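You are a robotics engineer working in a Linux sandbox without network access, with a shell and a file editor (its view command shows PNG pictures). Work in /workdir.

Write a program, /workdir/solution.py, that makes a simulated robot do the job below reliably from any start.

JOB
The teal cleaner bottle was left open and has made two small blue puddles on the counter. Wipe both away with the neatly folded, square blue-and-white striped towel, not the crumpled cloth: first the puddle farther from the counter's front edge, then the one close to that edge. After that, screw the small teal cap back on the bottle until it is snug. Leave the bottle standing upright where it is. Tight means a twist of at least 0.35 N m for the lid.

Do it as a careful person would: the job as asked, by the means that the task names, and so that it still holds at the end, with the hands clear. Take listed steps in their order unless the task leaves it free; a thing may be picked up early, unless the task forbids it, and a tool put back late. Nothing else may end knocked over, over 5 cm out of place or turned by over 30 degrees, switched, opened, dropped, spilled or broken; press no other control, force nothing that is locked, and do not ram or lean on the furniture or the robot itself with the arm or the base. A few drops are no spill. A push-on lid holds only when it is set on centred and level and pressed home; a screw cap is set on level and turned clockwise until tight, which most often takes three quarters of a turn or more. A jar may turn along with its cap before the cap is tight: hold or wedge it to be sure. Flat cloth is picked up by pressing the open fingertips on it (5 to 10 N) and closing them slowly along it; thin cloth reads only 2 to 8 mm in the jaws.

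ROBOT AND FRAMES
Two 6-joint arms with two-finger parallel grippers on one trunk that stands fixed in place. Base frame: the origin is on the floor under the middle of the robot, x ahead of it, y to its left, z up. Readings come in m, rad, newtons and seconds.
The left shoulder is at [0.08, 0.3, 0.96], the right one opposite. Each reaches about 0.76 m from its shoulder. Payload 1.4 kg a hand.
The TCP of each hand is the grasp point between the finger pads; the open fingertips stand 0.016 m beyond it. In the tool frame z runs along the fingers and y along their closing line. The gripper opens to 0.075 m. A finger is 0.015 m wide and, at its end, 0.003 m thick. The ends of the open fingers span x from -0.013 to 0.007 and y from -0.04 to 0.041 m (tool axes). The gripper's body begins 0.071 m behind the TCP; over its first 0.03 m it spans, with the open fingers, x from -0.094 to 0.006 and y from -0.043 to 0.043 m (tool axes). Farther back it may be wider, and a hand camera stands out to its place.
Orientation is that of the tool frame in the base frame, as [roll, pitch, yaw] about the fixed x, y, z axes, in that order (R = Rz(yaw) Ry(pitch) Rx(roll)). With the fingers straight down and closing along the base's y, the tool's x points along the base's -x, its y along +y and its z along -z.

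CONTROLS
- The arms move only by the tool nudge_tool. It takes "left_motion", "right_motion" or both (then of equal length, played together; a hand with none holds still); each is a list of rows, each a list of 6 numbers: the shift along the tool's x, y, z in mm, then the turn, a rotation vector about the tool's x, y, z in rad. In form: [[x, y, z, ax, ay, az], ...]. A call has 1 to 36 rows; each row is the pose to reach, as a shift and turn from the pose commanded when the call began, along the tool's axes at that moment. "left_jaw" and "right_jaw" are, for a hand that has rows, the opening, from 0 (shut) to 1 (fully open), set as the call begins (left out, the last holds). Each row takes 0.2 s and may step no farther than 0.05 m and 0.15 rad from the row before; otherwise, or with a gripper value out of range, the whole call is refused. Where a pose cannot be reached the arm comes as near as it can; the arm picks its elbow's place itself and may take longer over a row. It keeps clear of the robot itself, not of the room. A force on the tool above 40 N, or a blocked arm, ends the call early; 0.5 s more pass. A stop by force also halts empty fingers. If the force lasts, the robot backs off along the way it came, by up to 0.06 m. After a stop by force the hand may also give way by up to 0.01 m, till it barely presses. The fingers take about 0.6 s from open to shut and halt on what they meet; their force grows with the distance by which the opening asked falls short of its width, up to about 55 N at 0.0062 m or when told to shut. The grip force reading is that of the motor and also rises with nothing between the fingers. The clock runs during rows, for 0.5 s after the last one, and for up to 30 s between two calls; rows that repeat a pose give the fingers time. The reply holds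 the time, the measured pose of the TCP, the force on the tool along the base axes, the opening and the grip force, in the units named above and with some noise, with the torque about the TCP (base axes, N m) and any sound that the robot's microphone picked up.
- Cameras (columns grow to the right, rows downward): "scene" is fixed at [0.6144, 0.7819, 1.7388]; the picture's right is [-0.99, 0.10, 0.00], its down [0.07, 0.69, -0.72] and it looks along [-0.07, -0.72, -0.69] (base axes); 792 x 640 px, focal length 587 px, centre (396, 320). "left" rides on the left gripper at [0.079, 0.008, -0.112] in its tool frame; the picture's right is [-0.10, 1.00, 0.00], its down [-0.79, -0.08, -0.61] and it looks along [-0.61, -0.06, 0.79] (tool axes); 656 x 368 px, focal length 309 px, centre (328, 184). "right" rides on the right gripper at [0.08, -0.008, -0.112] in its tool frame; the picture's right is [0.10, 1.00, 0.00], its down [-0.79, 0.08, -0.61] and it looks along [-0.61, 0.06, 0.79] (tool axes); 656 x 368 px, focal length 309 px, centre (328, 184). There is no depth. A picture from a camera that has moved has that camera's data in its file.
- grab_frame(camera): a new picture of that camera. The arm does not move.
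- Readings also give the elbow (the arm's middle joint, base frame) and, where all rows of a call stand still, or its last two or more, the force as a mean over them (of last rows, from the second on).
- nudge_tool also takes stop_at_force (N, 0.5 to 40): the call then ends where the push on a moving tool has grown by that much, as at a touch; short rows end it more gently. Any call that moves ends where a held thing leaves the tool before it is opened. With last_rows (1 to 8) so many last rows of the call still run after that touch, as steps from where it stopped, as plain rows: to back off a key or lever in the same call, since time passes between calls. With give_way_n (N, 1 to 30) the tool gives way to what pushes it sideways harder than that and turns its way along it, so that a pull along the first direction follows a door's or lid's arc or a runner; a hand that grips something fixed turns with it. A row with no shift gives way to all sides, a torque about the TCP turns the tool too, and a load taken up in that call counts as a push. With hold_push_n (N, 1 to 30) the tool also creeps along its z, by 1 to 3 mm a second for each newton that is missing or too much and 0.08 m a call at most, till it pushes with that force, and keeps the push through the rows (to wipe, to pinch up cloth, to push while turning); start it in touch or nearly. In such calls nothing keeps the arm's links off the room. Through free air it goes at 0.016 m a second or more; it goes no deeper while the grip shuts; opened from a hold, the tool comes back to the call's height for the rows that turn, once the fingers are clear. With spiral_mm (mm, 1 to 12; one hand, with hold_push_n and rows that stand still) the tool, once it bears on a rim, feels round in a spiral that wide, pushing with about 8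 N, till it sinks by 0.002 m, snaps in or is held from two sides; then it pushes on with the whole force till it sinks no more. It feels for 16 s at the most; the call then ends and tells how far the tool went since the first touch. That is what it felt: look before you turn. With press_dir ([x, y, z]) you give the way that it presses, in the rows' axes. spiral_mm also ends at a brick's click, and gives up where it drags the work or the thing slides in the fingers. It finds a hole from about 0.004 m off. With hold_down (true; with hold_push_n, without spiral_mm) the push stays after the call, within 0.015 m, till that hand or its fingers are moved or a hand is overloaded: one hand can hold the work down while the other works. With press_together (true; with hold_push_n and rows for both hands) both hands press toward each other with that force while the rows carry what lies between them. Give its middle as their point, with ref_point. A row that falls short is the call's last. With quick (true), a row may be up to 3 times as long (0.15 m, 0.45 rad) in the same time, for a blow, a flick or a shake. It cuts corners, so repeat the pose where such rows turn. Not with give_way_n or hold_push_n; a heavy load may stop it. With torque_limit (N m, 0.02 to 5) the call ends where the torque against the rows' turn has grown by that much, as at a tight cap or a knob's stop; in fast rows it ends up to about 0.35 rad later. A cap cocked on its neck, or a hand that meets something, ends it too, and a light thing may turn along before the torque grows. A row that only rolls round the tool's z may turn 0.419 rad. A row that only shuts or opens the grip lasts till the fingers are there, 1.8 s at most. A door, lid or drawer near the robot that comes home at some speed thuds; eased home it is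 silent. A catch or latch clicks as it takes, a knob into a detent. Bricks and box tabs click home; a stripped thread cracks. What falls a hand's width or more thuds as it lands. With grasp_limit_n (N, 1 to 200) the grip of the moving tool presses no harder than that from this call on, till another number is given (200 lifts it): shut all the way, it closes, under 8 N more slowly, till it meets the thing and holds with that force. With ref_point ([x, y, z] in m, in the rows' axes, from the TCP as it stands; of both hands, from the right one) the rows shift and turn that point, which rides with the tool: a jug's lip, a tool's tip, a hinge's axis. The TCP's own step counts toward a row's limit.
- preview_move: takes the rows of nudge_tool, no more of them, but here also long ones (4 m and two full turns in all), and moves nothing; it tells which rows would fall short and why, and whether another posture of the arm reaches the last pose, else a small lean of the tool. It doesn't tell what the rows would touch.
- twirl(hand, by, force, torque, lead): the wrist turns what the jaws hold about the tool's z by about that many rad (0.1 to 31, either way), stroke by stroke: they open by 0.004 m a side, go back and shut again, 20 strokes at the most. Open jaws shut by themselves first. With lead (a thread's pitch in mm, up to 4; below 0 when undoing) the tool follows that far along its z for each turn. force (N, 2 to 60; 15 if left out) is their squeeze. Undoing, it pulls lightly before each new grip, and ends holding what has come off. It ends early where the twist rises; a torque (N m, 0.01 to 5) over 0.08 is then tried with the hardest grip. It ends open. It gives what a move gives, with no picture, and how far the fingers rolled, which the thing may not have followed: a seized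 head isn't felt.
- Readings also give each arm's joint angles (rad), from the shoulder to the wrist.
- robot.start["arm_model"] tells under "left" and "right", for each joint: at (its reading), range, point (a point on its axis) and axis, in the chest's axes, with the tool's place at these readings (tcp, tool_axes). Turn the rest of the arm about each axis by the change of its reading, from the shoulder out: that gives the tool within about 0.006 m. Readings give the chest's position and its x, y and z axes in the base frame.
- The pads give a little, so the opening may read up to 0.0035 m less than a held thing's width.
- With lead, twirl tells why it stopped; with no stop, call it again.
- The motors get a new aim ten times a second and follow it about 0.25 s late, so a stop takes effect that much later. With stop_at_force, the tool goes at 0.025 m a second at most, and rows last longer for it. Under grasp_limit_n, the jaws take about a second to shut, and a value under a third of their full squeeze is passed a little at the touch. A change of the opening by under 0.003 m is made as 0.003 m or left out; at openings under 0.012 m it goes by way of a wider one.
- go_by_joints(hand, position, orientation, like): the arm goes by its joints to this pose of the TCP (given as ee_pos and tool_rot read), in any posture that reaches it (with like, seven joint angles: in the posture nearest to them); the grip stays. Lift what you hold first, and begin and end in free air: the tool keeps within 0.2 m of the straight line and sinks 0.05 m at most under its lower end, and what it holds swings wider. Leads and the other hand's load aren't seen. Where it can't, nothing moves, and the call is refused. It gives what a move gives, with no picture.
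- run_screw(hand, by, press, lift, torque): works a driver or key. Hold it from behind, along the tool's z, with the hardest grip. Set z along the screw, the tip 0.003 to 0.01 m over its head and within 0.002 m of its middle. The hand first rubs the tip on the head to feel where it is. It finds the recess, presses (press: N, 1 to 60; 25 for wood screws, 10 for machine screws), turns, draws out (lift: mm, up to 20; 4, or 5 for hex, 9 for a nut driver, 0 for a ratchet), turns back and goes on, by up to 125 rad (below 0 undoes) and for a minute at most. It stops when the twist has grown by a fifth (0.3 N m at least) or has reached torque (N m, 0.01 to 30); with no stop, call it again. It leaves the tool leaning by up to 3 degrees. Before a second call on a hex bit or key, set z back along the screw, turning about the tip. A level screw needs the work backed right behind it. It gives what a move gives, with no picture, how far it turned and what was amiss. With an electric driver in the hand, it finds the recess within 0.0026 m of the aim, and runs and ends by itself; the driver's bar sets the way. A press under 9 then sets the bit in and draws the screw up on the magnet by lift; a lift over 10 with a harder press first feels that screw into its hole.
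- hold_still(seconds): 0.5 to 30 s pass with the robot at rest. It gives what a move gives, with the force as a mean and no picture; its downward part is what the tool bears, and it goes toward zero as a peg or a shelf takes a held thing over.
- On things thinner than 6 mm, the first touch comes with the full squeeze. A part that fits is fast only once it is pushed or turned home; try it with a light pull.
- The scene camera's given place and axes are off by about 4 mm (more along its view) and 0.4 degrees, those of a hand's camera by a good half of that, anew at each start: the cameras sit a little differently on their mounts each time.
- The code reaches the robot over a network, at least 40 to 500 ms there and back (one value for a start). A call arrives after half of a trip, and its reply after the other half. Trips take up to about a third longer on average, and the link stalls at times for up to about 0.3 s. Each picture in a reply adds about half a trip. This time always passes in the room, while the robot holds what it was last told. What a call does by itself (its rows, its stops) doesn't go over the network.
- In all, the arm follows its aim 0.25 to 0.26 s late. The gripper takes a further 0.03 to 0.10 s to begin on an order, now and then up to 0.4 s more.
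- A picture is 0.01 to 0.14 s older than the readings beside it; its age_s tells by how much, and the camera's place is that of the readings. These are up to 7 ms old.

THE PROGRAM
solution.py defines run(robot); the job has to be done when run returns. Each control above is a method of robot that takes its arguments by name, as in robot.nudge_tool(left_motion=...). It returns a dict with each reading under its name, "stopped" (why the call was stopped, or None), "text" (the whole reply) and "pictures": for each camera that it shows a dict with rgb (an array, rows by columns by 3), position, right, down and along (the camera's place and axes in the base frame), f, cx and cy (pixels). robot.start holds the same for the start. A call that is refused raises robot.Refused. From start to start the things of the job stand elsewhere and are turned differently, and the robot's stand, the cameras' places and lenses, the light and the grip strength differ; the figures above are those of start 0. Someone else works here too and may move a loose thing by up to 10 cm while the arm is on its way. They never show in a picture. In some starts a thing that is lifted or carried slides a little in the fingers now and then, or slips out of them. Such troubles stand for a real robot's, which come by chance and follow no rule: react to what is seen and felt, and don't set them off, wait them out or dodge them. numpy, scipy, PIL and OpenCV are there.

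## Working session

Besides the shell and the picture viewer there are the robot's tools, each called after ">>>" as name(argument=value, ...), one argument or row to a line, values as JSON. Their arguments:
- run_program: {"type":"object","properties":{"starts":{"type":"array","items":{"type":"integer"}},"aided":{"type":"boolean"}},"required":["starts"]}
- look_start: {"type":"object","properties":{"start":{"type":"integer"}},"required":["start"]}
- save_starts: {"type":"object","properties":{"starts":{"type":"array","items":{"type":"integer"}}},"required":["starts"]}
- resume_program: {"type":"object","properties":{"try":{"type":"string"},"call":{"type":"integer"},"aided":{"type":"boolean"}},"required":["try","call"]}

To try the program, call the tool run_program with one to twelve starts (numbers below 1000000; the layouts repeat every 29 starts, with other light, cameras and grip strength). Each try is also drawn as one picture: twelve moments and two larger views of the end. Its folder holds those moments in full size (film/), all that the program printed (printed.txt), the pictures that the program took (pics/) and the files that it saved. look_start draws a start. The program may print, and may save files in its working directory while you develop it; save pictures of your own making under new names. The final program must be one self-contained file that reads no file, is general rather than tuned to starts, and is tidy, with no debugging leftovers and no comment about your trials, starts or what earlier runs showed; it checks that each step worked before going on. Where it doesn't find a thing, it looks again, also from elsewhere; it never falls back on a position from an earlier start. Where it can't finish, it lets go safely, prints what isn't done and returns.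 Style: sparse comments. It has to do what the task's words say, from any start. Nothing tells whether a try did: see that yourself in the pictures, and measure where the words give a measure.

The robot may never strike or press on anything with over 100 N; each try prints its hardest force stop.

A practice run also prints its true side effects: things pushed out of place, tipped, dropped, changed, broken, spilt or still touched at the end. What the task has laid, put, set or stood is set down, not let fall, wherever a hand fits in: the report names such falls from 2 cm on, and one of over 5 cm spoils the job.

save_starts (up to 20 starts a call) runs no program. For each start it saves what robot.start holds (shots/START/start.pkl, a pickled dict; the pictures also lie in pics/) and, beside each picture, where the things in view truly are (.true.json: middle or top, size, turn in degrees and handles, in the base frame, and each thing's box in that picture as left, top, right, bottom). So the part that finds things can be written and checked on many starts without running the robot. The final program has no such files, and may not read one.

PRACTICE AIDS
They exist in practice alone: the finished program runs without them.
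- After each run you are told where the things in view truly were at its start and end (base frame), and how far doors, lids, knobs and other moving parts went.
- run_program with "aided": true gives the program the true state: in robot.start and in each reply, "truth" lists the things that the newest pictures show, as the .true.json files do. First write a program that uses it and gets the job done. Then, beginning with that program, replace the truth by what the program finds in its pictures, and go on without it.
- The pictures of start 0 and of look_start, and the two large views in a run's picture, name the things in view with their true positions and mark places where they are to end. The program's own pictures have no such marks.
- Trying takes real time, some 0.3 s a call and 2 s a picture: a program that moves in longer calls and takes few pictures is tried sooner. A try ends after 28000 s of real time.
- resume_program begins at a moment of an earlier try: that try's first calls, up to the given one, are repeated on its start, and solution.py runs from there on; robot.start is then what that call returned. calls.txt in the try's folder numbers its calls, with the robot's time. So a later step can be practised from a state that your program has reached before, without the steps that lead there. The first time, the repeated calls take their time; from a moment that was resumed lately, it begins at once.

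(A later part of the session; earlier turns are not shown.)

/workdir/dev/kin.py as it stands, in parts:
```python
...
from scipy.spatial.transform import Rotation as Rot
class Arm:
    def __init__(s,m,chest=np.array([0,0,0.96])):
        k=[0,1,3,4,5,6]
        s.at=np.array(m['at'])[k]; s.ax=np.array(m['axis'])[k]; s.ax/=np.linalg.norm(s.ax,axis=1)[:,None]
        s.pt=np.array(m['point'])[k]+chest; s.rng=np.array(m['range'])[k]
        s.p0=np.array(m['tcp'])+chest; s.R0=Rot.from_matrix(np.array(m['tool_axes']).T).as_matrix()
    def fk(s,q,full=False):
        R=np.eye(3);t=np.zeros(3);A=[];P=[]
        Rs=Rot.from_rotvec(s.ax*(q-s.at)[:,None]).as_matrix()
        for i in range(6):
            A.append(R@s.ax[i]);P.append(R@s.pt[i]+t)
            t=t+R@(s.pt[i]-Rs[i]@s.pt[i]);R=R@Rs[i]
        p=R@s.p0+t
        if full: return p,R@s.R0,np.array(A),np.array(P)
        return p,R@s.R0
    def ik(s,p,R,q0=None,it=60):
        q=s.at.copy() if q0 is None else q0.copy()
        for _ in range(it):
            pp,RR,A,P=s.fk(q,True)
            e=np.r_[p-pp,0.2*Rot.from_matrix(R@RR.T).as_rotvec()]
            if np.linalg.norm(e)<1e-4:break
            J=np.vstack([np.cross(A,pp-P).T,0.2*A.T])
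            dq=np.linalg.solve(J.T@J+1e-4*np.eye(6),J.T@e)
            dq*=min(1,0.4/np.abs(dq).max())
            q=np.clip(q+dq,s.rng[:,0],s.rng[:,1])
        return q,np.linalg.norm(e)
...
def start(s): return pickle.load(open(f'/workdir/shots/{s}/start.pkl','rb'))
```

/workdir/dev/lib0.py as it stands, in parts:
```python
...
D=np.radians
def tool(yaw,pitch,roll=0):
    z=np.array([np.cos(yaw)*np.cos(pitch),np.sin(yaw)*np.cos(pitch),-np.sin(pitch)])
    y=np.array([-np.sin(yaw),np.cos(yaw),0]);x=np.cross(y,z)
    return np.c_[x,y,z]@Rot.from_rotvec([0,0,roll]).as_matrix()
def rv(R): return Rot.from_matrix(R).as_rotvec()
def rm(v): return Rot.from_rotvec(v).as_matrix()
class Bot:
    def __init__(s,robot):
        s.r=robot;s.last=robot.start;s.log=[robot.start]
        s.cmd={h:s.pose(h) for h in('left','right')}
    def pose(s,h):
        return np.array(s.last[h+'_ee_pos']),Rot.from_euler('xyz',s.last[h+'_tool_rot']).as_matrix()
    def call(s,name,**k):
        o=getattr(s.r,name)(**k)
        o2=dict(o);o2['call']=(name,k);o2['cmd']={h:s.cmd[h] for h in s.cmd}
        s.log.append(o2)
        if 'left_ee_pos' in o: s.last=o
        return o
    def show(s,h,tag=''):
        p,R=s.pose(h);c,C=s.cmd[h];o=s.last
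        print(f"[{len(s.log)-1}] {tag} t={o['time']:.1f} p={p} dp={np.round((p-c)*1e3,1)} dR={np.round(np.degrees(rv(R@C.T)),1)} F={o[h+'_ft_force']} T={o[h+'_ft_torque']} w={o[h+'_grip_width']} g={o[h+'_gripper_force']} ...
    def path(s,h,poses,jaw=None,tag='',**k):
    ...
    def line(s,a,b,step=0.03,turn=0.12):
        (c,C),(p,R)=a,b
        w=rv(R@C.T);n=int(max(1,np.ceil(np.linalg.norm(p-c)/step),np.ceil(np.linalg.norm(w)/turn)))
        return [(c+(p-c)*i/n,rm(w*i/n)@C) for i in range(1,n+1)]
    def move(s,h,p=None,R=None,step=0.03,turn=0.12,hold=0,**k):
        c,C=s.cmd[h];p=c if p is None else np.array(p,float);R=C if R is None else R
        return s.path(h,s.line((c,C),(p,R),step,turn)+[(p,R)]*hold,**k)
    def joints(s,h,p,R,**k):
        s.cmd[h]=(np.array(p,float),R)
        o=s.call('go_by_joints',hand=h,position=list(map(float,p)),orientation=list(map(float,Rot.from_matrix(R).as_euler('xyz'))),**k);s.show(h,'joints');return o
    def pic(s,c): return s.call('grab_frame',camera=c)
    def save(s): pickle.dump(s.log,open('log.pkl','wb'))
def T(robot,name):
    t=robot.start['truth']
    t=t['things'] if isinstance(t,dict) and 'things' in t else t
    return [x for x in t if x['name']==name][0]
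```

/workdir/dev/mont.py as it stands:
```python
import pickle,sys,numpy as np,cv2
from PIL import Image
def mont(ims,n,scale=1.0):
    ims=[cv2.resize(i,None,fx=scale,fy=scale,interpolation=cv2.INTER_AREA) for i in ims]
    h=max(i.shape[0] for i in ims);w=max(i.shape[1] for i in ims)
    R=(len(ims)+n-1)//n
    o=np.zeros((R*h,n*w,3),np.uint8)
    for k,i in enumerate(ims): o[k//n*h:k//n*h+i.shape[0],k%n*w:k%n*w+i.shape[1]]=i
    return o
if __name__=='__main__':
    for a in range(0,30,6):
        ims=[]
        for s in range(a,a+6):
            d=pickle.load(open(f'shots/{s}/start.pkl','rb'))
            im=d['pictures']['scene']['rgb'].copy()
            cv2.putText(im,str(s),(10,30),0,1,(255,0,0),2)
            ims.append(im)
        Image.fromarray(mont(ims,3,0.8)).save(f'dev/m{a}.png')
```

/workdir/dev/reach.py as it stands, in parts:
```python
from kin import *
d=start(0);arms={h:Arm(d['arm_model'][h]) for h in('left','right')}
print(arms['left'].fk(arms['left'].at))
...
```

```bash
cd /workdir/dev; python3 - <<'E'
src=open('kin.py').read()
arm=src[src.index('class Arm'):src.index('def tool')]
l=open('lib0.py').read()
l=l.replace('class Bot:',arm+'class Bot:')
l=l.replace("        s.cmd={h:s.pose(h) for h in('left','right')}\n","        s.cmd={h:s.pose(h) for h in('left','right')}\n        s.arm={h:Arm(robot.start['arm_model'][h]) for h in s.cmd}\n    def q(s,h): return np.array(s.last[h+'_joint angles'])[[0,1,3,4,5,6]]\n")
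l=l.replace("    def joints(s","""    def jmove(s,h,p,R,step=0.04,turn=0.13,hold=0,**k):
        A=s.arm[h];q0,_=A.ik(*s.cmd[h],s.q(h));q1,e=A.ik(np.array(p,float),R,q0)
        if e>1e-3: print('UNREACHABLE',p,e)
        for n in range(1,200):
            P=[s.cmd[h]]+[A.fk(q0+(q1-q0)*i/n) for i in range(1,n+1)]
            if all(np.linalg.norm(a[0]-b[0])<step and np.linalg.norm(rv(a[1]@b[1].T))<turn for a,b in zip(P,P[1:])):break
        return s.path(h,P[1:]+P[-1:]*hold,**k)
    def joints(s""")
open('lib0.py','w').write(l)
from kin import *
d=start(0);A=Arm(d['arm_model']['right'])
for pitch in (90,75,60,45,30,10):
    print('pitch',pitch)
    for z in (0.93,1.0,1.05,1.1,1.15,1.2,1.25,1.3):
        ok=[round(x,2) for x in np.arange(0.2,0.86,0.02) if A.ik(np.array([x,-0.3,z]),tool(0,np.radians(pitch)),np.array([0,0.5,1.6,-0.3,1.57,0]),40)[1]<1e-3]
        print('   z',z,(float(min(ok)),float(max(ok))) if ok else None,end=';')
    print()
E
```

```text
pitch 90
   z 0.93 (0.2, 0.48);   z 1.0 (0.2, 0.4);   z 1.05 None;   z 1.1 None;   z 1.15 None;   z 1.2 None;   z 1.25 None;   z 1.3 None;
pitch 75
   z 0.93 (0.2, 0.56);   z 1.0 (0.2, 0.52);   z 1.05 (0.2, 0.46);   z 1.1 None;   z 1.15 None;   z 1.2 None;   z 1.25 None;   z 1.3 None;
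pitch 60
   z 0.93 (0.2, 0.62);   z 1.0 (0.2, 0.6);   z 1.05 (0.2, 0.56);   z 1.1 (0.2, 0.52);   z 1.15 (0.28, 0.42);   z 1.2 None;   z 1.25 None;   z 1.3 None;
pitch 45
   z 0.93 (0.2, 0.7);   z 1.0 (0.2, 0.66);   z 1.05 (0.2, 0.64);   z 1.1 (0.2, 0.6);   z 1.15 (0.2, 0.54);   z 1.2 (0.24, 0.48);   z 1.25 None;   z 1.3 None;
pitch 30
   z 0.93 (0.24, 0.76);   z 1.0 (0.2, 0.74);   z 1.05 (0.2, 0.72);   z 1.1 (0.2, 0.68);   z 1.15 (0.2, 0.64);   z 1.2 (0.2, 0.58);   z 1.25 (0.2, 0.52);   z 1.3 (0.3, 0.38);
pitch 10
   z 0.93 (0.38, 0.82);   z 1.0 (0.28, 0.8);   z 1.05 (0.24, 0.78);   z 1.1 (0.2, 0.76);   z 1.15 (0.2, 0.74);   z 1.2 (0.2, 0.7);   z 1.25 (0.2, 0.66);   z 1.3 (0.2, 0.6);
```

```bash
cd /workdir/dev; cat > e1.py <<'E'
def run(robot):
    b=Bot(robot)
    try:
        h='right'
        o=b.move(h,b.cmd[h][0]+[-0.08,0,0.0])
        o=b.move(h,[0.30,-0.3,1.02]);
        o=b.jmove(h,[0.40,-0.22,1.07],tool(0.25,D(72)))
        o=b.pic('right');print(o['text'][-600:]);print(o.get('truth'))
        b.jmove(h,[0.42,-0.2,1.10],tool(0.3,D(60)));b.pic('right')
        b.jmove(h,[0.52,-0.24,1.165],tool(0.1,D(10)));b.pic('right')
        o=b.call('hold_still',seconds=1);b.show(h)
        b.jmove(h,[0.52,-0.24,1.165],tool(-0.6,D(10)));b.pic('right')
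        b.jmove(h,[0.52,-0.24,1.165],tool(0.6,D(10)));b.pic('right');b.pic('scene')
        h='left'
        b.move(h,b.cmd[h][0]+[-0.05,0,0.0])
        b.move(h,[0.35,0.3,1.0]);b.pic('left')
        b.jmove(h,[0.52,0.3,1.08],tool(0,D(60)));b.pic('left')
        b.jmove(h,[0.65,0.35,0.99],tool(0.08,D(47)));b.pic('left');b.pic('scene')
        b.move(h,[0.65,0.35,0.96],step=0.01)
        o=b.move(h,[0.65,0.35,0.90],stop_at_force=6,step=0.004);print(o['text'])
        o=b.move(h,hold=3,hold_push_n=8);print(o['text']);b.pic('left');b.pic('scene')
        o=b.move(h,hold=8,hold_push_n=8,jaw=0);print(o['text']);b.pic('left');b.pic('scene')
        b.cmd[h]=b.pose(h)
        o=b.move(h,b.cmd[h][0]+[0,0,0.08],step=0.01);print(o['text']);b.pic('left');b.pic('scene')
    finally: b.save()
E
cat lib0.py e1.py > ../solution.py
```

```text
(no output)
```

>>> run_program(
  starts=[1],
  aided=true,
)

```text
start 1: the program ran to its end; ended at 32 s after 33 calls; force stops 0; side effects: folded tea towel was laid on the spill, not wiped over it; picture: runs/004_start1/film.png
truly, at the start (base frame, m): folded tea towel middle [0.68, 0.35, 0.922], turned -90.0 degrees; cleaner bottle middle [0.644, -0.222, 1.038], turned 52.0 degrees; lid middle [0.55, -0.03, 0.926], turned -90.0 degrees; utensil drawer middle [0.688, 0.278, 0.727], slid to 0.0 (shut 0.0, open 0.42); towel drawer middle [0.687, -0.39, 0.725], slid to 0.0 (shut 0.0, open 0.42); dish cloth middle [0.702, 0.582, 0.927], its own corners [[0.622, 0.619, 0.915], [0.635, 0.56, 0.916], [0.769, 0.48, 0.915], [0.778, 0.689, 0.915]], 53% lying open; mug middle [0.805, -0.33, 0.961], turned -120.0 degrees
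truly, at the end (base frame, m): folded tea towel middle [0.697, 0.351, 0.922], turned -91.0 degrees; cleaner bottle middle [0.644, -0.222, 1.038], turned 52.0 degrees; utensil drawer middle [0.688, 0.278, 0.727], slid to 0.0 (shut 0.0, open 0.42); dish cloth middle [0.702, 0.582, 0.927], its own corners [[0.622, 0.619, 0.915], [0.635, 0.56, 0.916], [0.769, 0.48, 0.915], [0.778, 0.689, 0.915]], 53% lying open; dinner plate middle [0.91, 0.26, 0.926], turned -90.0 degrees; mug middle [0.805, -0.33, 0.961], turned -120.0 degrees; side plate middle [0.86, 0.01, 0.924], turned -90.0 degrees; cereal bowl middle [0.91, -0.185, 0.948], turned -90.0 degrees
truly, parts that move: utensil drawer slides from 0 (shut) to 420 (open) mm: 0 at the start, 0 to 0 on the way, 0 at the end; towel drawer slides from 0 (shut) to 420 (open) mm: 0 at the start, 0 to 0 on the way, 0 at the end
3.087, 1.386, -2.599]
right_ft_force: [-0.2, 0.4, 0.1]
right_mean force: [0.19, 0.11, 0.08]
right_ft_torque: [0.0, -0.01, 0.01]
right_grip_width: 0.075
right_gripper_force: 0.0
right_joint angles: [-0.082, -0.03, 0.0, 1.73, 0.106, 0.906, -0.138]
right_elbow: [0.072, -0.301, 1.2241]
left joints allow a turn about the tool's z of: [2.094, -2.094]
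chest position: [-0.0, 0.0, 0.9597]
chest axes: [[1.0, 0.0, 0.0], [0.0, 1.0, 0.0], [0.0, 0.0, 1.0]]
[28]  t=29.7 p=[0.6897 0.3522 0.9561] dp=[32.3  2.9 -3.1] dR=[ 0.4 -3.   0.1] F=[-8.6, -0.6, 1.0] T=[0.02, -0.06, -0.05] w=0.0 g=39.2 stop=None
time: 29.7
left_ee_pos: [0.6897, 0.3522, 0.9561]
left_tool_rot: [3.129, 0.84, -3.075]
left_ft_force: [-8.6, -0.6, 1.0]
left_mean force: [-11.31, -0.98, -0.31]
left_ft_torque: [0.02, -0.06, -0.05]
left_grip_width: 0.0
left_gripper_force: 39.2
left_joint angles: [-0.082, 0.932, 0.0, 0.752, 0.616, 1.569, -0.01]
left_elbow: [0.2909, 0.319, 1.117]
right_ee_pos: [0.5218, -0.2394, 1.1604]
right_tool_rot: [3.087, 1.386, -2.599]
right_ft_force: [-0.8, -0.2, 0.5]
right_mean force: [0.32, 0.18, -0.02]
right_ft_torque: [0.01, 0.0, -0.01]
right_grip_width: 0.075
right_gripper_force: 0.0
right_joint angles: [-0.082, -0.03, 0.0, 1.73, 0.106, 0.906, -0.138]
right_elbow: [0.072, -0.301, 1.2241]
left joints allow a turn about the tool's z of: [2.094, -2.094]
chest position: [-0.0001, 0.0, 0.9597]
chest axes: [[1.0, 0.0, 0.0001], [0.0, 1.0, 0.0], [-0.0001, 0.0, 1.0]]
[31]  t=31.9 p=[0.6932 0.353  0.9934] dp=[  3.5   0.8 -42.7] dR=[ 0.  -0.5 -0. ] F=[-5.4, -0.1, 1.0] T=[0.01, -0.11, -0.02] w=0.0 g=39.5 stop=None
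time: 31.9
left_ee_pos: [0.6932, 0.353, 0.9934]
left_tool_rot: [3.129, 0.848, -3.075]
left_ft_force: [-5.4, -0.1, 1.0]
left_ft_torque: [0.01, -0.11, -0.02]
left_grip_width: 0.0
left_gripper_force: 39.5
left_joint angles: [-0.084, 1.087, 0.0, 0.302, 0.902, 1.569, -0.01]
left_elbow: [0.3131, 0.3211, 1.0828]
left hand out of reach, approached as far as the arm can: row 5 (row 5: the arm is stretched; short by 0.004 m and 0.0 rad)
right_ee_pos: [0.5218, -0.2394, 1.1604]
right_tool_rot: [3.087, 1.386, -2.599]
right_ft_force: [0.6, -0.3, 0.6]
right_ft_torque: [-0.02, -0.02, -0.02]
right_grip_width: 0.075
right_gripper_force: 0.0
right_joint angles: [-0.082, -0.03, 0.0, 1.73, 0.106, 0.906, -0.138]
right_elbow: [0.072, -0.301, 1.2241]
left joints allow a turn about the tool's z of: [0.349, -0.524]
chest position: [-0.0, 0.0, 0.9597]
chest axes: [[1.0, 0.0, 0.0], [0.0, 1.0, 0.0], [0.0, 0.0, 1.0]]
```

```bash
cd /workdir/runs/004_start1; ls . pics; grep '^\[' printed.txt | cut -c1-260; cat > /workdir/dev/pm.py <<'E'
import sys,glob,numpy as np,cv2
from PIL import Image
from mont import mont
# pm.py run cam cols scale [first last]
run=glob.glob(f'/workdir/runs/{sys.argv[1]}*')[0]
fs=sorted(glob.glob(f'{run}/pics/*{sys.argv[2]}*.png'))
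if len(sys.argv)>5: fs=[f for f in fs if int(sys.argv[5])<=int(f.split('/')[-1].split('_')[0])<=int(sys.argv[6])]
ims=[]
for f in fs:
    im=np.array(Image.open(f).convert('RGB'));cv2.putText(im,f.split('/')[-1][:-4],(5,25),0,0.8,(255,0,0),2);ims.append(im)
Image.fromarray(mont(ims,int(sys.argv[3]),float(sys.argv[4]))).save('/workdir/dev/v.png')
E
cd /workdir/dev; python3 pm.py 004 t 3 0.9 1 99
```

```text
.:
calls.txt
film
film.png
log.pkl
pics
printed.txt
solution.py

pics:
000_left.json
000_left.png
000_right.json
000_right.png
000_scene.json
000_scene.png
004_right.json
004_right.png
007_right.json
007_right.png
009_right.json
009_right.png
013_right.json
013_right.png
015_right.json
015_right.png
016_scene.json
016_scene.png
019_left.json
019_left.png
021_left.json
021_left.png
024_left.json
024_left.png
025_scene.json
025_scene.png
029_left.json
029_left.png
030_scene.json
030_scene.png
032_left.json
032_left.png
033_scene.json
033_scene.png
035_left.json
035_left.png
036_scene.json
036_scene.png
[1]  t=1.2 p=[ 0.3177 -0.3     0.8847] dp=[ 0.4  0.  -0.2] dR=[-0.   0.4  0.1] F=[4.4, 0.0, 0.3] T=[0.02, 0.08, 0.03] w=0.075 g=0.0 stop=None
[2]  t=2.9 p=[ 0.2995 -0.3007  1.0161] dp=[-0.5 -0.7 -3.9] dR=[-0.   0.8 -0.1] F=[-1.3, 0.7, -3.2] T=[0.01, -0.05, -0.02] w=0.075 g=0.1 stop=None
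[3]  t=4.4 p=[ 0.3968 -0.2216  1.0696] dp=[-3.2 -1.6 -0.4] dR=[ 0.1  0.2 -0.4] F=[-6.7, -2.5, -7.0] T=[0.01, -0.03, -0.02] w=0.075 g=0.1 stop=None
[{'name': 'folded tea towel', 'centre': [0.68, 0.35, 0.922], 'size': [0.158, 0.164, 0.017], 'yaw': -90.0, 'tilt': 0, 'foot_top_z': [0.913, 0.931]}, {'name': 'cleaner bottle', 'centre': [0.644, -0.222, 1.038], 'size': [0.1, 0.062, 0.248], 'yaw': 52.0, 'tilt': 0
[5]  t=5.7 p=[ 0.4205 -0.2026  1.0964] dp=[ 0.5 -2.6 -3.6] dR=[-0.2  0.7 -0.5] F=[-2.0, -0.7, -3.2] T=[0.01, -0.03, -0.01] w=0.075 g=0.0 stop=None
[7]  t=7.9 p=[ 0.5218 -0.2381  1.1615] dp=[ 1.8  1.9 -3.5] dR=[-0.1  0.7  0.3] F=[5.5, 0.8, 4.1] T=[-0.03, 0.1, 0.07] w=0.075 g=0.1 stop=None
[9]  t=9.8 p=[ 0.5221 -0.2385  1.1607] dp=[ 2.1  1.5 -4.3] dR=[-0.2  0.8  0.2] F=[2.8, 0.5, 2.2] T=[-0.04, 0.09, 0.01] w=0.075 g=0.1 stop=None
[10]  t=11.7 p=[ 0.5194 -0.2416  1.1657] dp=[-0.6 -1.6  0.7] dR=[-0.1 -0.1 -0. ] F=[-1.1, -2.8, -1.2] T=[0.01, -0.01, 0.11] w=0.075 g=0.1 stop=None
[12]  t=14.7 p=[ 0.5218 -0.2395  1.1616] dp=[ 1.8  0.5 -3.4] dR=[ 0.2  0.7 -0.1] F=[6.6, -1.0, 4.1] T=[0.01, 0.06, -0.13] w=0.075 g=0.1 stop=None
[15]  t=16.2 p=[0.3503 0.3006 0.8843] dp=[ 0.7 -0.7 -1.8] dR=[-0.   0.6  0.1] F=[6.4, 0.1, 0.3] T=[-0.01, 0.04, -0.05] w=0.075 g=0.1 stop=None
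[16]  t=17.6 p=[0.3503 0.2999 0.9949] dp=[ 0.3 -0.1 -5.1] dR=[-0.   0.8 -0.1] F=[-1.0, -0.7, -2.8] T=[-0.01, -0.09, -0.01] w=0.075 g=0.1 stop=None
[18]  t=19.8 p=[0.5196 0.3026 1.0822] dp=[-0.4  2.6  2.2] dR=[ 0.3 -0.3 -0.2] F=[-10.4, 0.4, -7.6] T=[0.02, -0.06, 0.02] w=0.075 g=0.0 stop=None
[20]  t=21.7 p=[0.6482 0.3491 0.9924] dp=[-1.8 -0.9  2.4] dR=[ 0.2  0.2 -0.4] F=[-5.6, -1.0, -1.7] T=[0.07, 0.07, -0.07] w=0.075 g=0.0 stop=None
[23]  t=23.4 p=[0.6521 0.3498 0.9595] dp=[ 2.1 -0.2 -0.5] dR=[ 0.2  0.1 -0.3] F=[13.6, 0.7, 4.2] T=[0.02, 0.11, 0.0] w=0.075 g=0.1 stop=None
[24]  t=24.9 p=[0.6574 0.3493 0.9592] dp=[ 7.4 -0.7 59.2] dR=[ 0.5 -2.1 -0.4] F=[2.2, 0.2, 0.4] T=[0.05, -0.08, 0.0] w=0.075 g=0.0 stop=stopped in row 4 (left hand): the force on the tool changed by as much as was asked; the commanded pose now lies on the row'
[25]  t=26.4 p=[0.6652 0.3497 0.9582] dp=[ 7.8  0.4 -1. ] dR=[ 0.1 -0.6  0. ] F=[-8.7, 0.3, -1.6] T=[0.0, -0.1, -0.03] w=0.075 g=0.0 stop=None
[28]  t=29.7 p=[0.6897 0.3522 0.9561] dp=[32.3  2.9 -3.1] dR=[ 0.4 -3.   0.1] F=[-8.6, -0.6, 1.0] T=[0.02, -0.06, -0.05] w=0.0 g=39.2 stop=None
[31]  t=31.9 p=[0.6932 0.353  0.9934] dp=[  3.5   0.8 -42.7] dR=[ 0.  -0.5 -0. ] F=[-5.4, -0.1, 1.0] T=[0.01, -0.11, -0.02] w=0.0 g=39.5 stop=None
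```

View /workdir/dev/v.png

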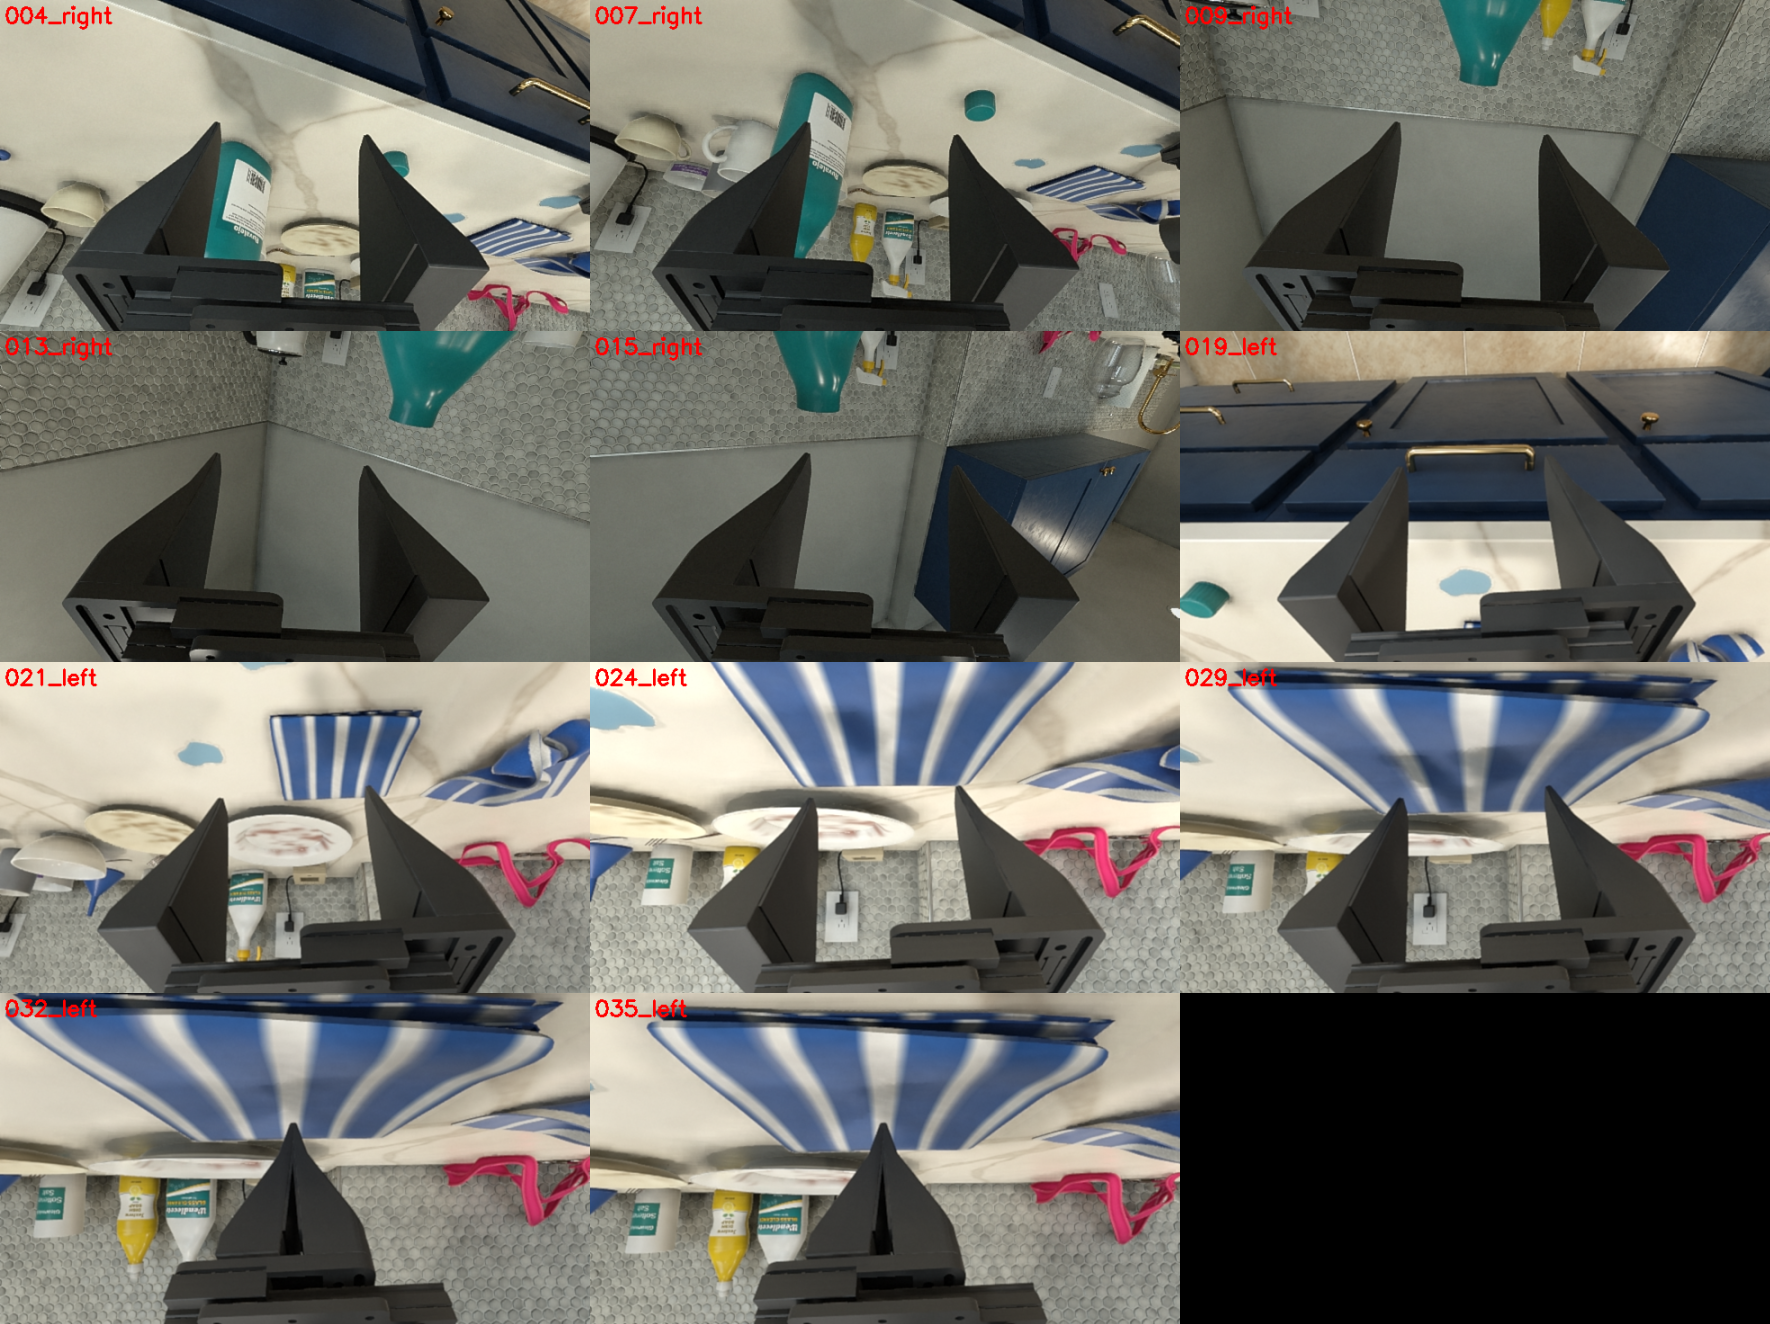

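```bash
cd /workdir/dev; python3 - <<'E'
from PIL import Image
import numpy as np
from mont import mont
ims=[np.array(Image.open(f'../runs/004_start1/pics/{n}_scene.png').convert('RGB'))[80:330,180:480] for n in('025','030','033','036')]
ims.append(np.array(Image.open(f'../runs/004_start1/pics/016_scene.png').convert('RGB'))[200:450,320:620])
Image.fromarray(mont(ims,3,2)).save('v.png')
E
grep -v '^left_\|^right_\|^chest' ../runs/004_start1/printed.txt | grep -i 'stopped' | cut -c1-500; head -c 1500 ../runs/004_start1/calls.txt; ls ../runs/004_start1/film
```

```text
[24]  t=24.9 p=[0.6574 0.3493 0.9592] dp=[ 7.4 -0.7 59.2] dR=[ 0.5 -2.1 -0.4] F=[2.2, 0.2, 0.4] T=[0.05, -0.08, 0.0] w=0.075 g=0.0 stop=stopped in row 4 (left hand): the force on the tool changed by as much as was asked; the commanded pose now lies on the row's line, as far along as the tool got
stopped in row 4 (left hand): the force on the tool changed by as much as was asked; the commanded pose now lies on the row's line, as far along as the tool got
1 1.2 s nudge_tool
2 2.9 s nudge_tool
3 4.4 s nudge_tool
4 4.5 s grab_frame
5 5.7 s nudge_tool
6 5.8 s grab_frame
7 7.9 s nudge_tool
8 8.1 s grab_frame
9 9.8 s hold_still
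10 11.7 s nudge_tool
11 11.8 s grab_frame
12 14.7 s nudge_tool
13 14.8 s grab_frame
14 15.0 s grab_frame
15 16.2 s nudge_tool
16 17.6 s nudge_tool
17 17.8 s grab_frame
18 19.8 s nudge_tool
19 19.9 s grab_frame
20 21.7 s nudge_tool
21 21.8 s grab_frame
22 22.1 s grab_frame
23 23.4 s nudge_tool
24 24.9 s nudge_tool
25 26.4 s nudge_tool
26 26.6 s grab_frame
27 26.8 s grab_frame
28 29.7 s nudge_tool
29 29.9 s grab_frame
30 30.1 s grab_frame
31 31.9 s nudge_tool
32 32.0 s grab_frame
33 32.2 s grab_frame
00_0s.png
01_6s.png
02_12s.png
03_12s.png
04_15s.png
05_22s.png
06_22s.png
07_27s.png
08_30s.png
09_30s.png
10_32s.png
11_32s.png
```

View /workdir/dev/v.png

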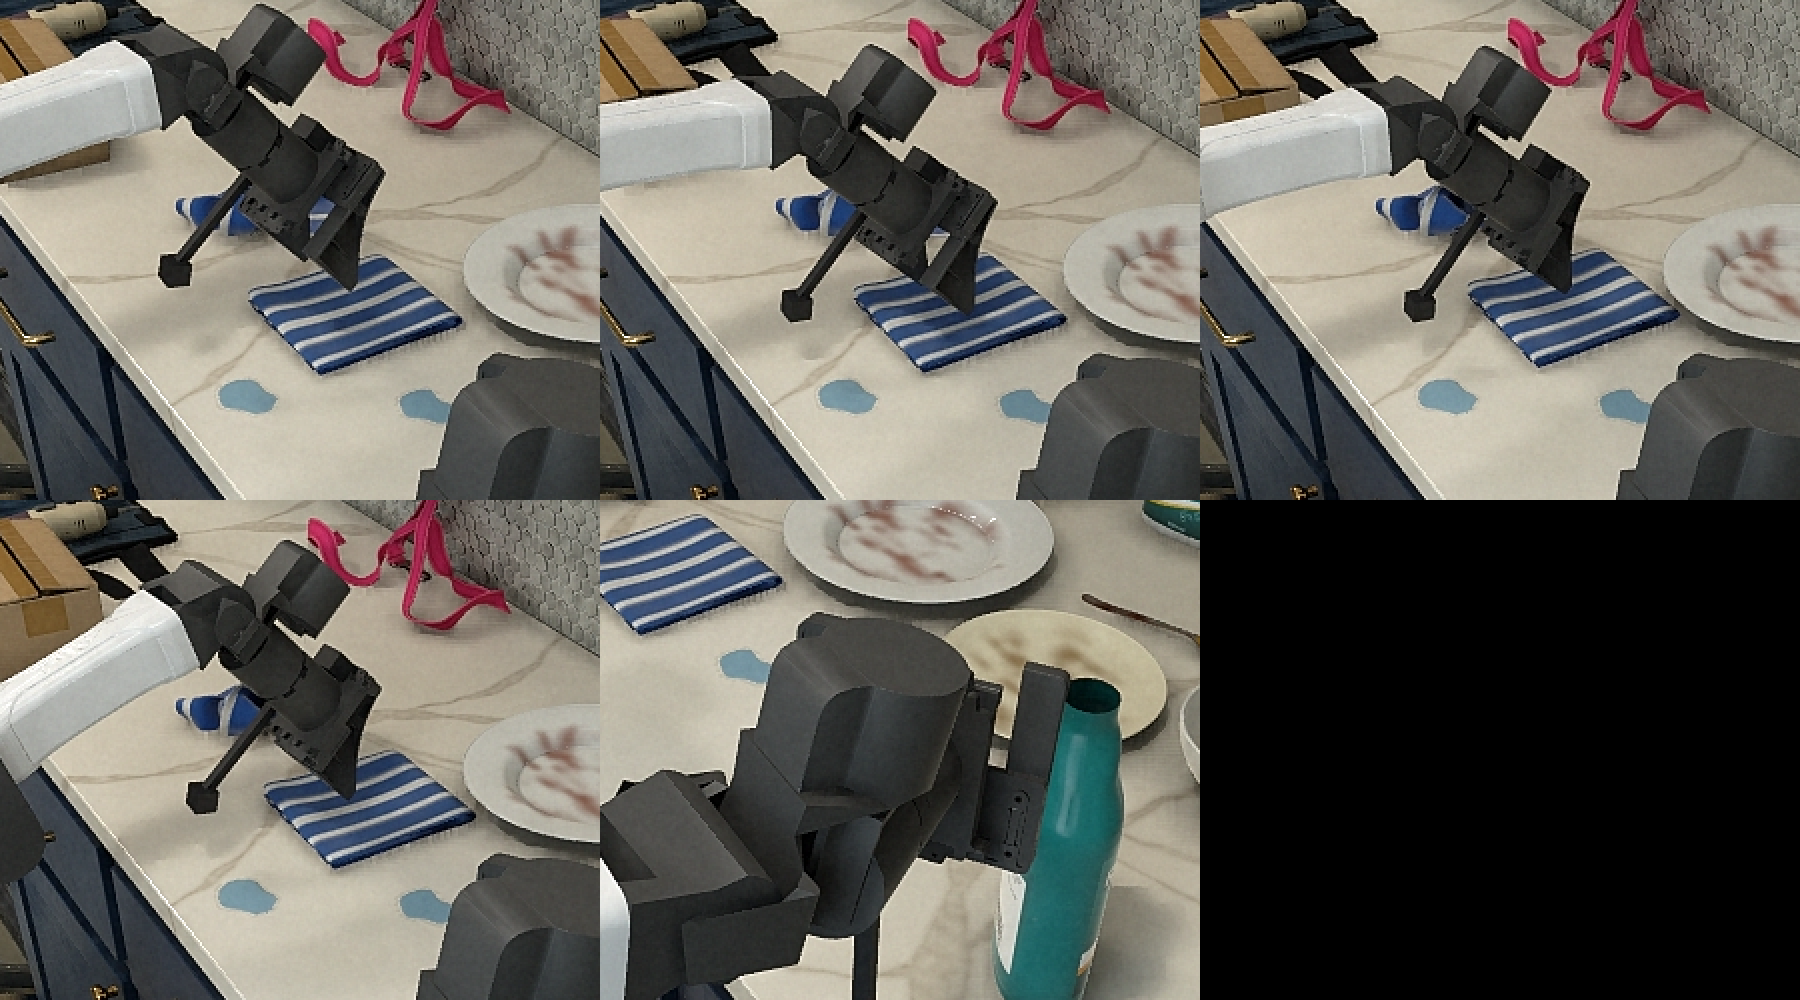

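```bash
cd /workdir/dev; cat > vp.py <<'E'
import numpy as np,cv2,pickle,sys,glob
from scipy.spatial.transform import Rotation as Rot
from scipy.optimize import least_squares
np.set_printoptions(precision=3,suppress=True,linewidth=200)
def camR(c): 
    M=np.c_[c['right'],c['down'],c['along']];U,_,V=np.linalg.svd(M);return U@V
def segs(c,minlen=22):
    g=cv2.cvtColor(c['rgb'],cv2.COLOR_RGB2GRAY)
    g=np.clip(255*(g/255.)**0.6*1.3,0,255).astype(np.uint8)
    L=cv2.createLineSegmentDetector(cv2.LSD_REFINE_STD,0.8,0.6,1.0).detect(g)[0].reshape(-1,4)
    return L[np.hypot(L[:,0]-L[:,2],L[:,1]-L[:,3])>minlen]
def vp(c,draw=False):
    L=segs(c);R0=camR(c)
    ray=lambda u,v:np.c_[(u+.5-c['cx'])/c['f'],(v+.5-c['cy'])/c['f'],np.ones(len(u))]
    a,b=ray(L[:,0],L[:,1]),ray(L[:,2],L[:,3]);n=np.cross(a,b);n/=np.linalg.norm(n,axis=1)[:,None]
    ln=np.hypot(L[:,0]-L[:,2],L[:,1]-L[:,3]);n=n@R0.T
    g=np.radians(np.arange(-8,8.1,0.5));W=np.stack(np.meshgrid(g,g,g),-1).reshape(-1,3)
    Rs=Rot.from_rotvec(W).as_matrix()
    e=np.abs(np.einsum('kij,nj->kni',Rs,n)).min(2)
    sig=np.radians(0.4)+0.3/ln
    sc=(np.exp(-0.5*(e/sig)**2)*ln).sum(1);w=W[sc.argmax()]
    for _ in range(3):
        m=np.abs(Rot.from_rotvec(w).apply(n));k=m.argmin(1);ok=m.min(1)<2.5*sig
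        f=lambda w:(Rot.from_rotvec(w).apply(n)[np.arange(len(n)),k]/(0.002+0.25/ln*(30/ln)**.5))[ok]
        r=least_squares(f,w,loss='soft_l1');w=r.x
    cov=np.linalg.pinv(r.jac.T@r.jac+1e-3*np.eye(3))
    im=None
    if draw:
        im=c['rgb'].copy()
        for l,kk,o in zip(L,k,ok): cv2.line(im,tuple(l[:2].astype(int)),tuple(l[2:].astype(int)),[(255,0,0),(0,255,0),(0,0,255)][kk] if o else (255,255,0),2 if o else 1)
    return w,np.sqrt(np.diag(cov)),im
if __name__=='__main__':
    from mont import mont
    from PIL import Image
    log=pickle.load(open(glob.glob(f'/workdir/runs/{sys.argv[1]}*')[0]+'/log.pkl','rb'));ims=[]
    for i,o in enumerate(log):
        for h,c in o.get('pictures',{}).items():
            w,s,im=vp(c,True)
            if h=='scene': print(i,h,np.degrees(w));continue
            ims.append(im)
            print(i,h,np.degrees(w),np.degrees(s),np.array(o[h+'_joint angles'])[[0,1,3,4,5,6]])
    Image.fromarray(mont(ims[:16],4,0.7)).save('v.png')
E
python3 vp.py 004
```

```text
0 scene [ 0.609 -0.207 -0.474]
0 right [-2.109 -0.829  1.961] [0.133 0.177 0.08 ] [ 0.003  0.466  1.63   1.044  1.578 -0.003]
0 left [-1.611  2.641  3.345] [0.089 0.088 0.07 ] [-0.007  0.464  1.623  1.042  1.562 -0.007]Traceback (most recent call last):
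  File "/workdir/dev/vp.py", line 41, in <module>
    print(i,h,np.degrees(w),np.degrees(s),np.array(o[h+'_joint angles'])[[0,1,3,4,5,6]])
                                                   ~^^^^^^^^^^^^^^^^^^^
KeyError: 'right_joint angles'
```

View /workdir/dev/v.png

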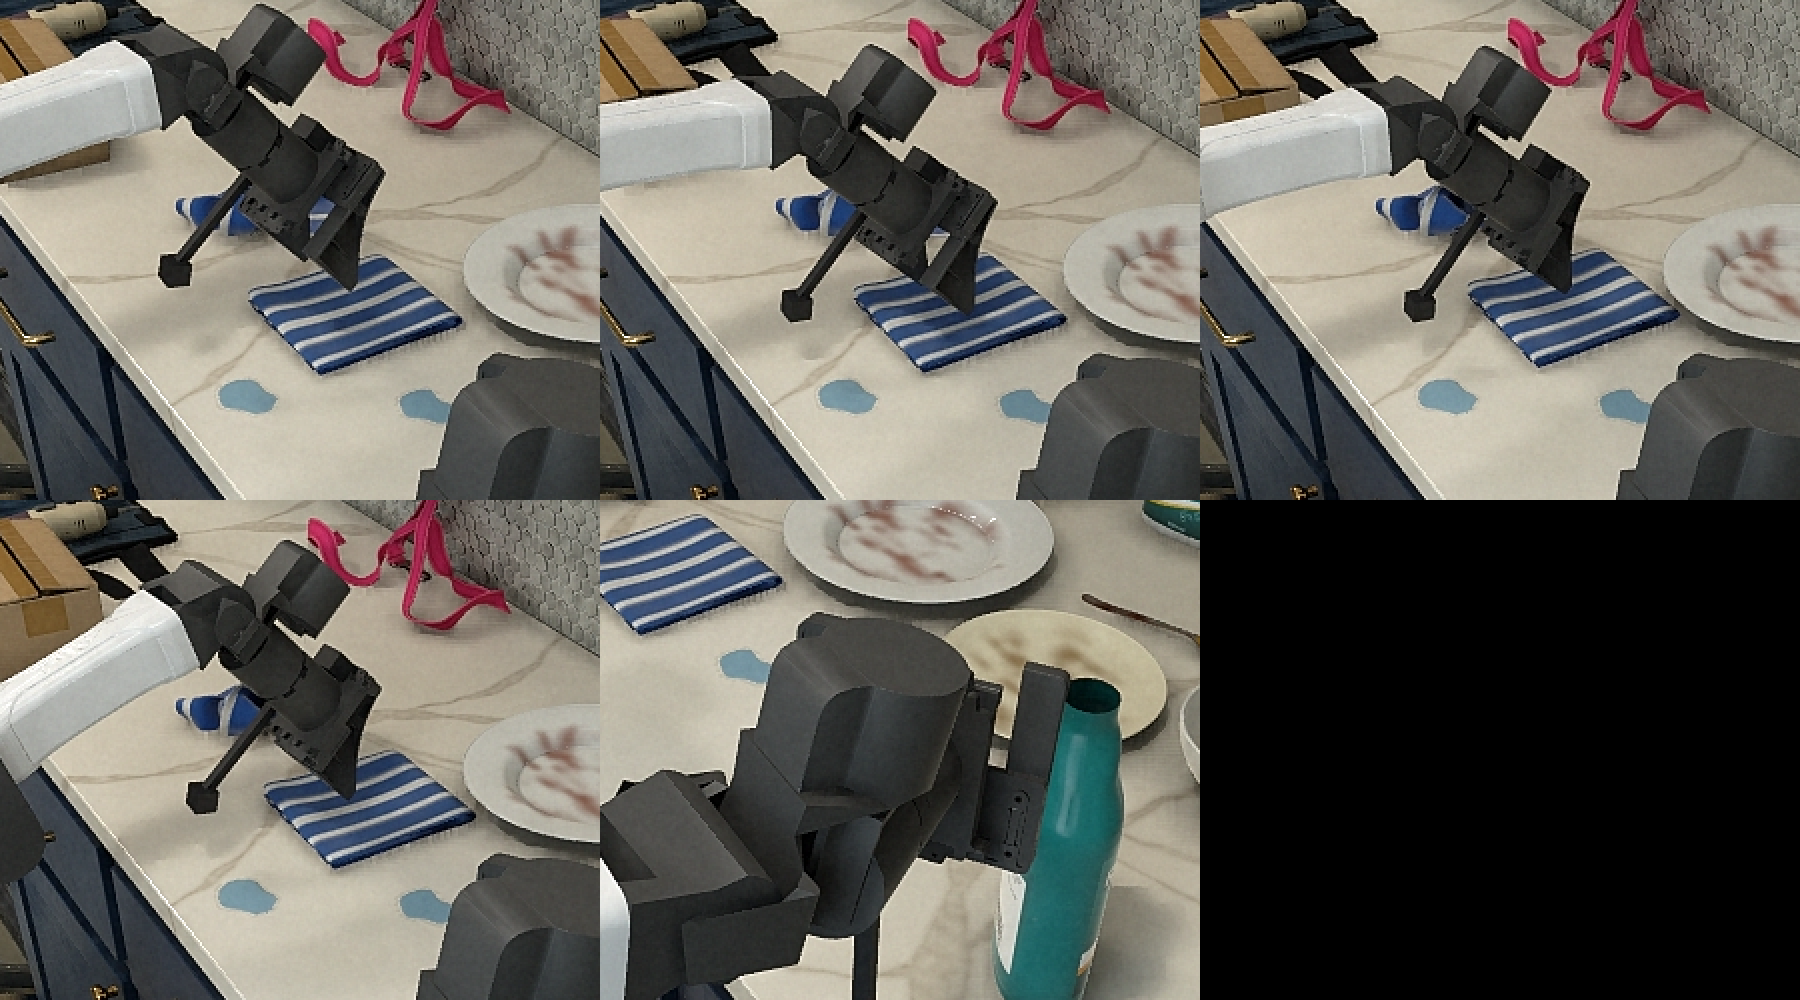

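```bash
cd /workdir/dev; sed -i "s/        for h,c in o.get('pictures',{}).items():/        if 'left_joint angles' in o: last=o\n        for h,c in o.get('pictures',{}).items():/; s/np.array(o\[h+'_joint angles'\])/np.array(last[h+'_joint angles'])/" vp.py; python3 vp.py 004; python3 -c "
import pickle
l=pickle.load(open('/workdir/runs/004_start1/log.pkl','rb'));print(l[4].keys(),l[4]['text'])"
```

```text
0 scene [ 0.609 -0.207 -0.474]
0 right [-2.109 -0.829  1.961] [0.133 0.177 0.08 ] [ 0.003  0.466  1.63   1.044  1.578 -0.003]
0 left [-1.611  2.641  3.345] [0.089 0.088 0.07 ] [-0.007  0.464  1.623  1.042  1.562 -0.007]
4 right [ 1.988 -2.008  3.191] [0.121 0.11  0.143] [ 0.227  0.23   1.196  1.405  1.566 -0.014]
6 right [-1.676 -0.179  0.995] [0.112 0.2   0.119] [ 0.262  0.176  1.192  1.262  1.557 -0.026]
8 right [-0.71  -0.857 -5.359] [0.168 0.207 0.194] [ 0.147 -0.124  1.826  0.058  1.609  0.007]
11 right [-5.024 -8.543  6.083] [0.125 0.144 0.435] [0.419 0.082 1.578 0.23  2.566 0.271]
13 right [-1.467 -0.726 -2.191] [0.154 0.112 0.427] [-0.082 -0.03   1.728  0.108  0.904 -0.138]
14 scene [ 0.308 -0.059 -0.552]
17 left [-1.548  2.407  3.37 ] [0.112 0.105 0.074] [-0.003  0.243  1.494  1.407  1.562 -0.003]
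19 left [-0.484  1.742  1.021] [0.07  0.274 0.135] [-0.005  0.553  0.73   1.33   1.569 -0.01 ]
21 left [-1.623  3.713  0.369] [0.103 0.226 0.107] [-0.084  0.827  0.744  0.824  1.566 -0.01 ]
22 scene [ 0.13   0.052 -0.582]
26 left [-2.512  2.812  1.614] [0.091 0.212 0.167] [-0.082  0.829  0.904  0.611  1.569 -0.01 ]
27 scene [-0.029 -0.009 -0.625]
29 left [-3.486  1.821  3.265] [0.081 0.176 0.153] [-0.082  0.932  0.752  0.616  1.569 -0.01 ]
30 scene [ 0.139 -0.038 -0.588]
32 left [-2.43   7.139  1.638] [0.108 0.162 0.152] [-0.084  1.087  0.302  0.902  1.569 -0.01 ]
33 scene [ 0.4   -0.05  -0.505]
dict_keys(['stopped', 'text', 'taken', 'truth', 'pictures', 'call', 'cmd']) taken
```

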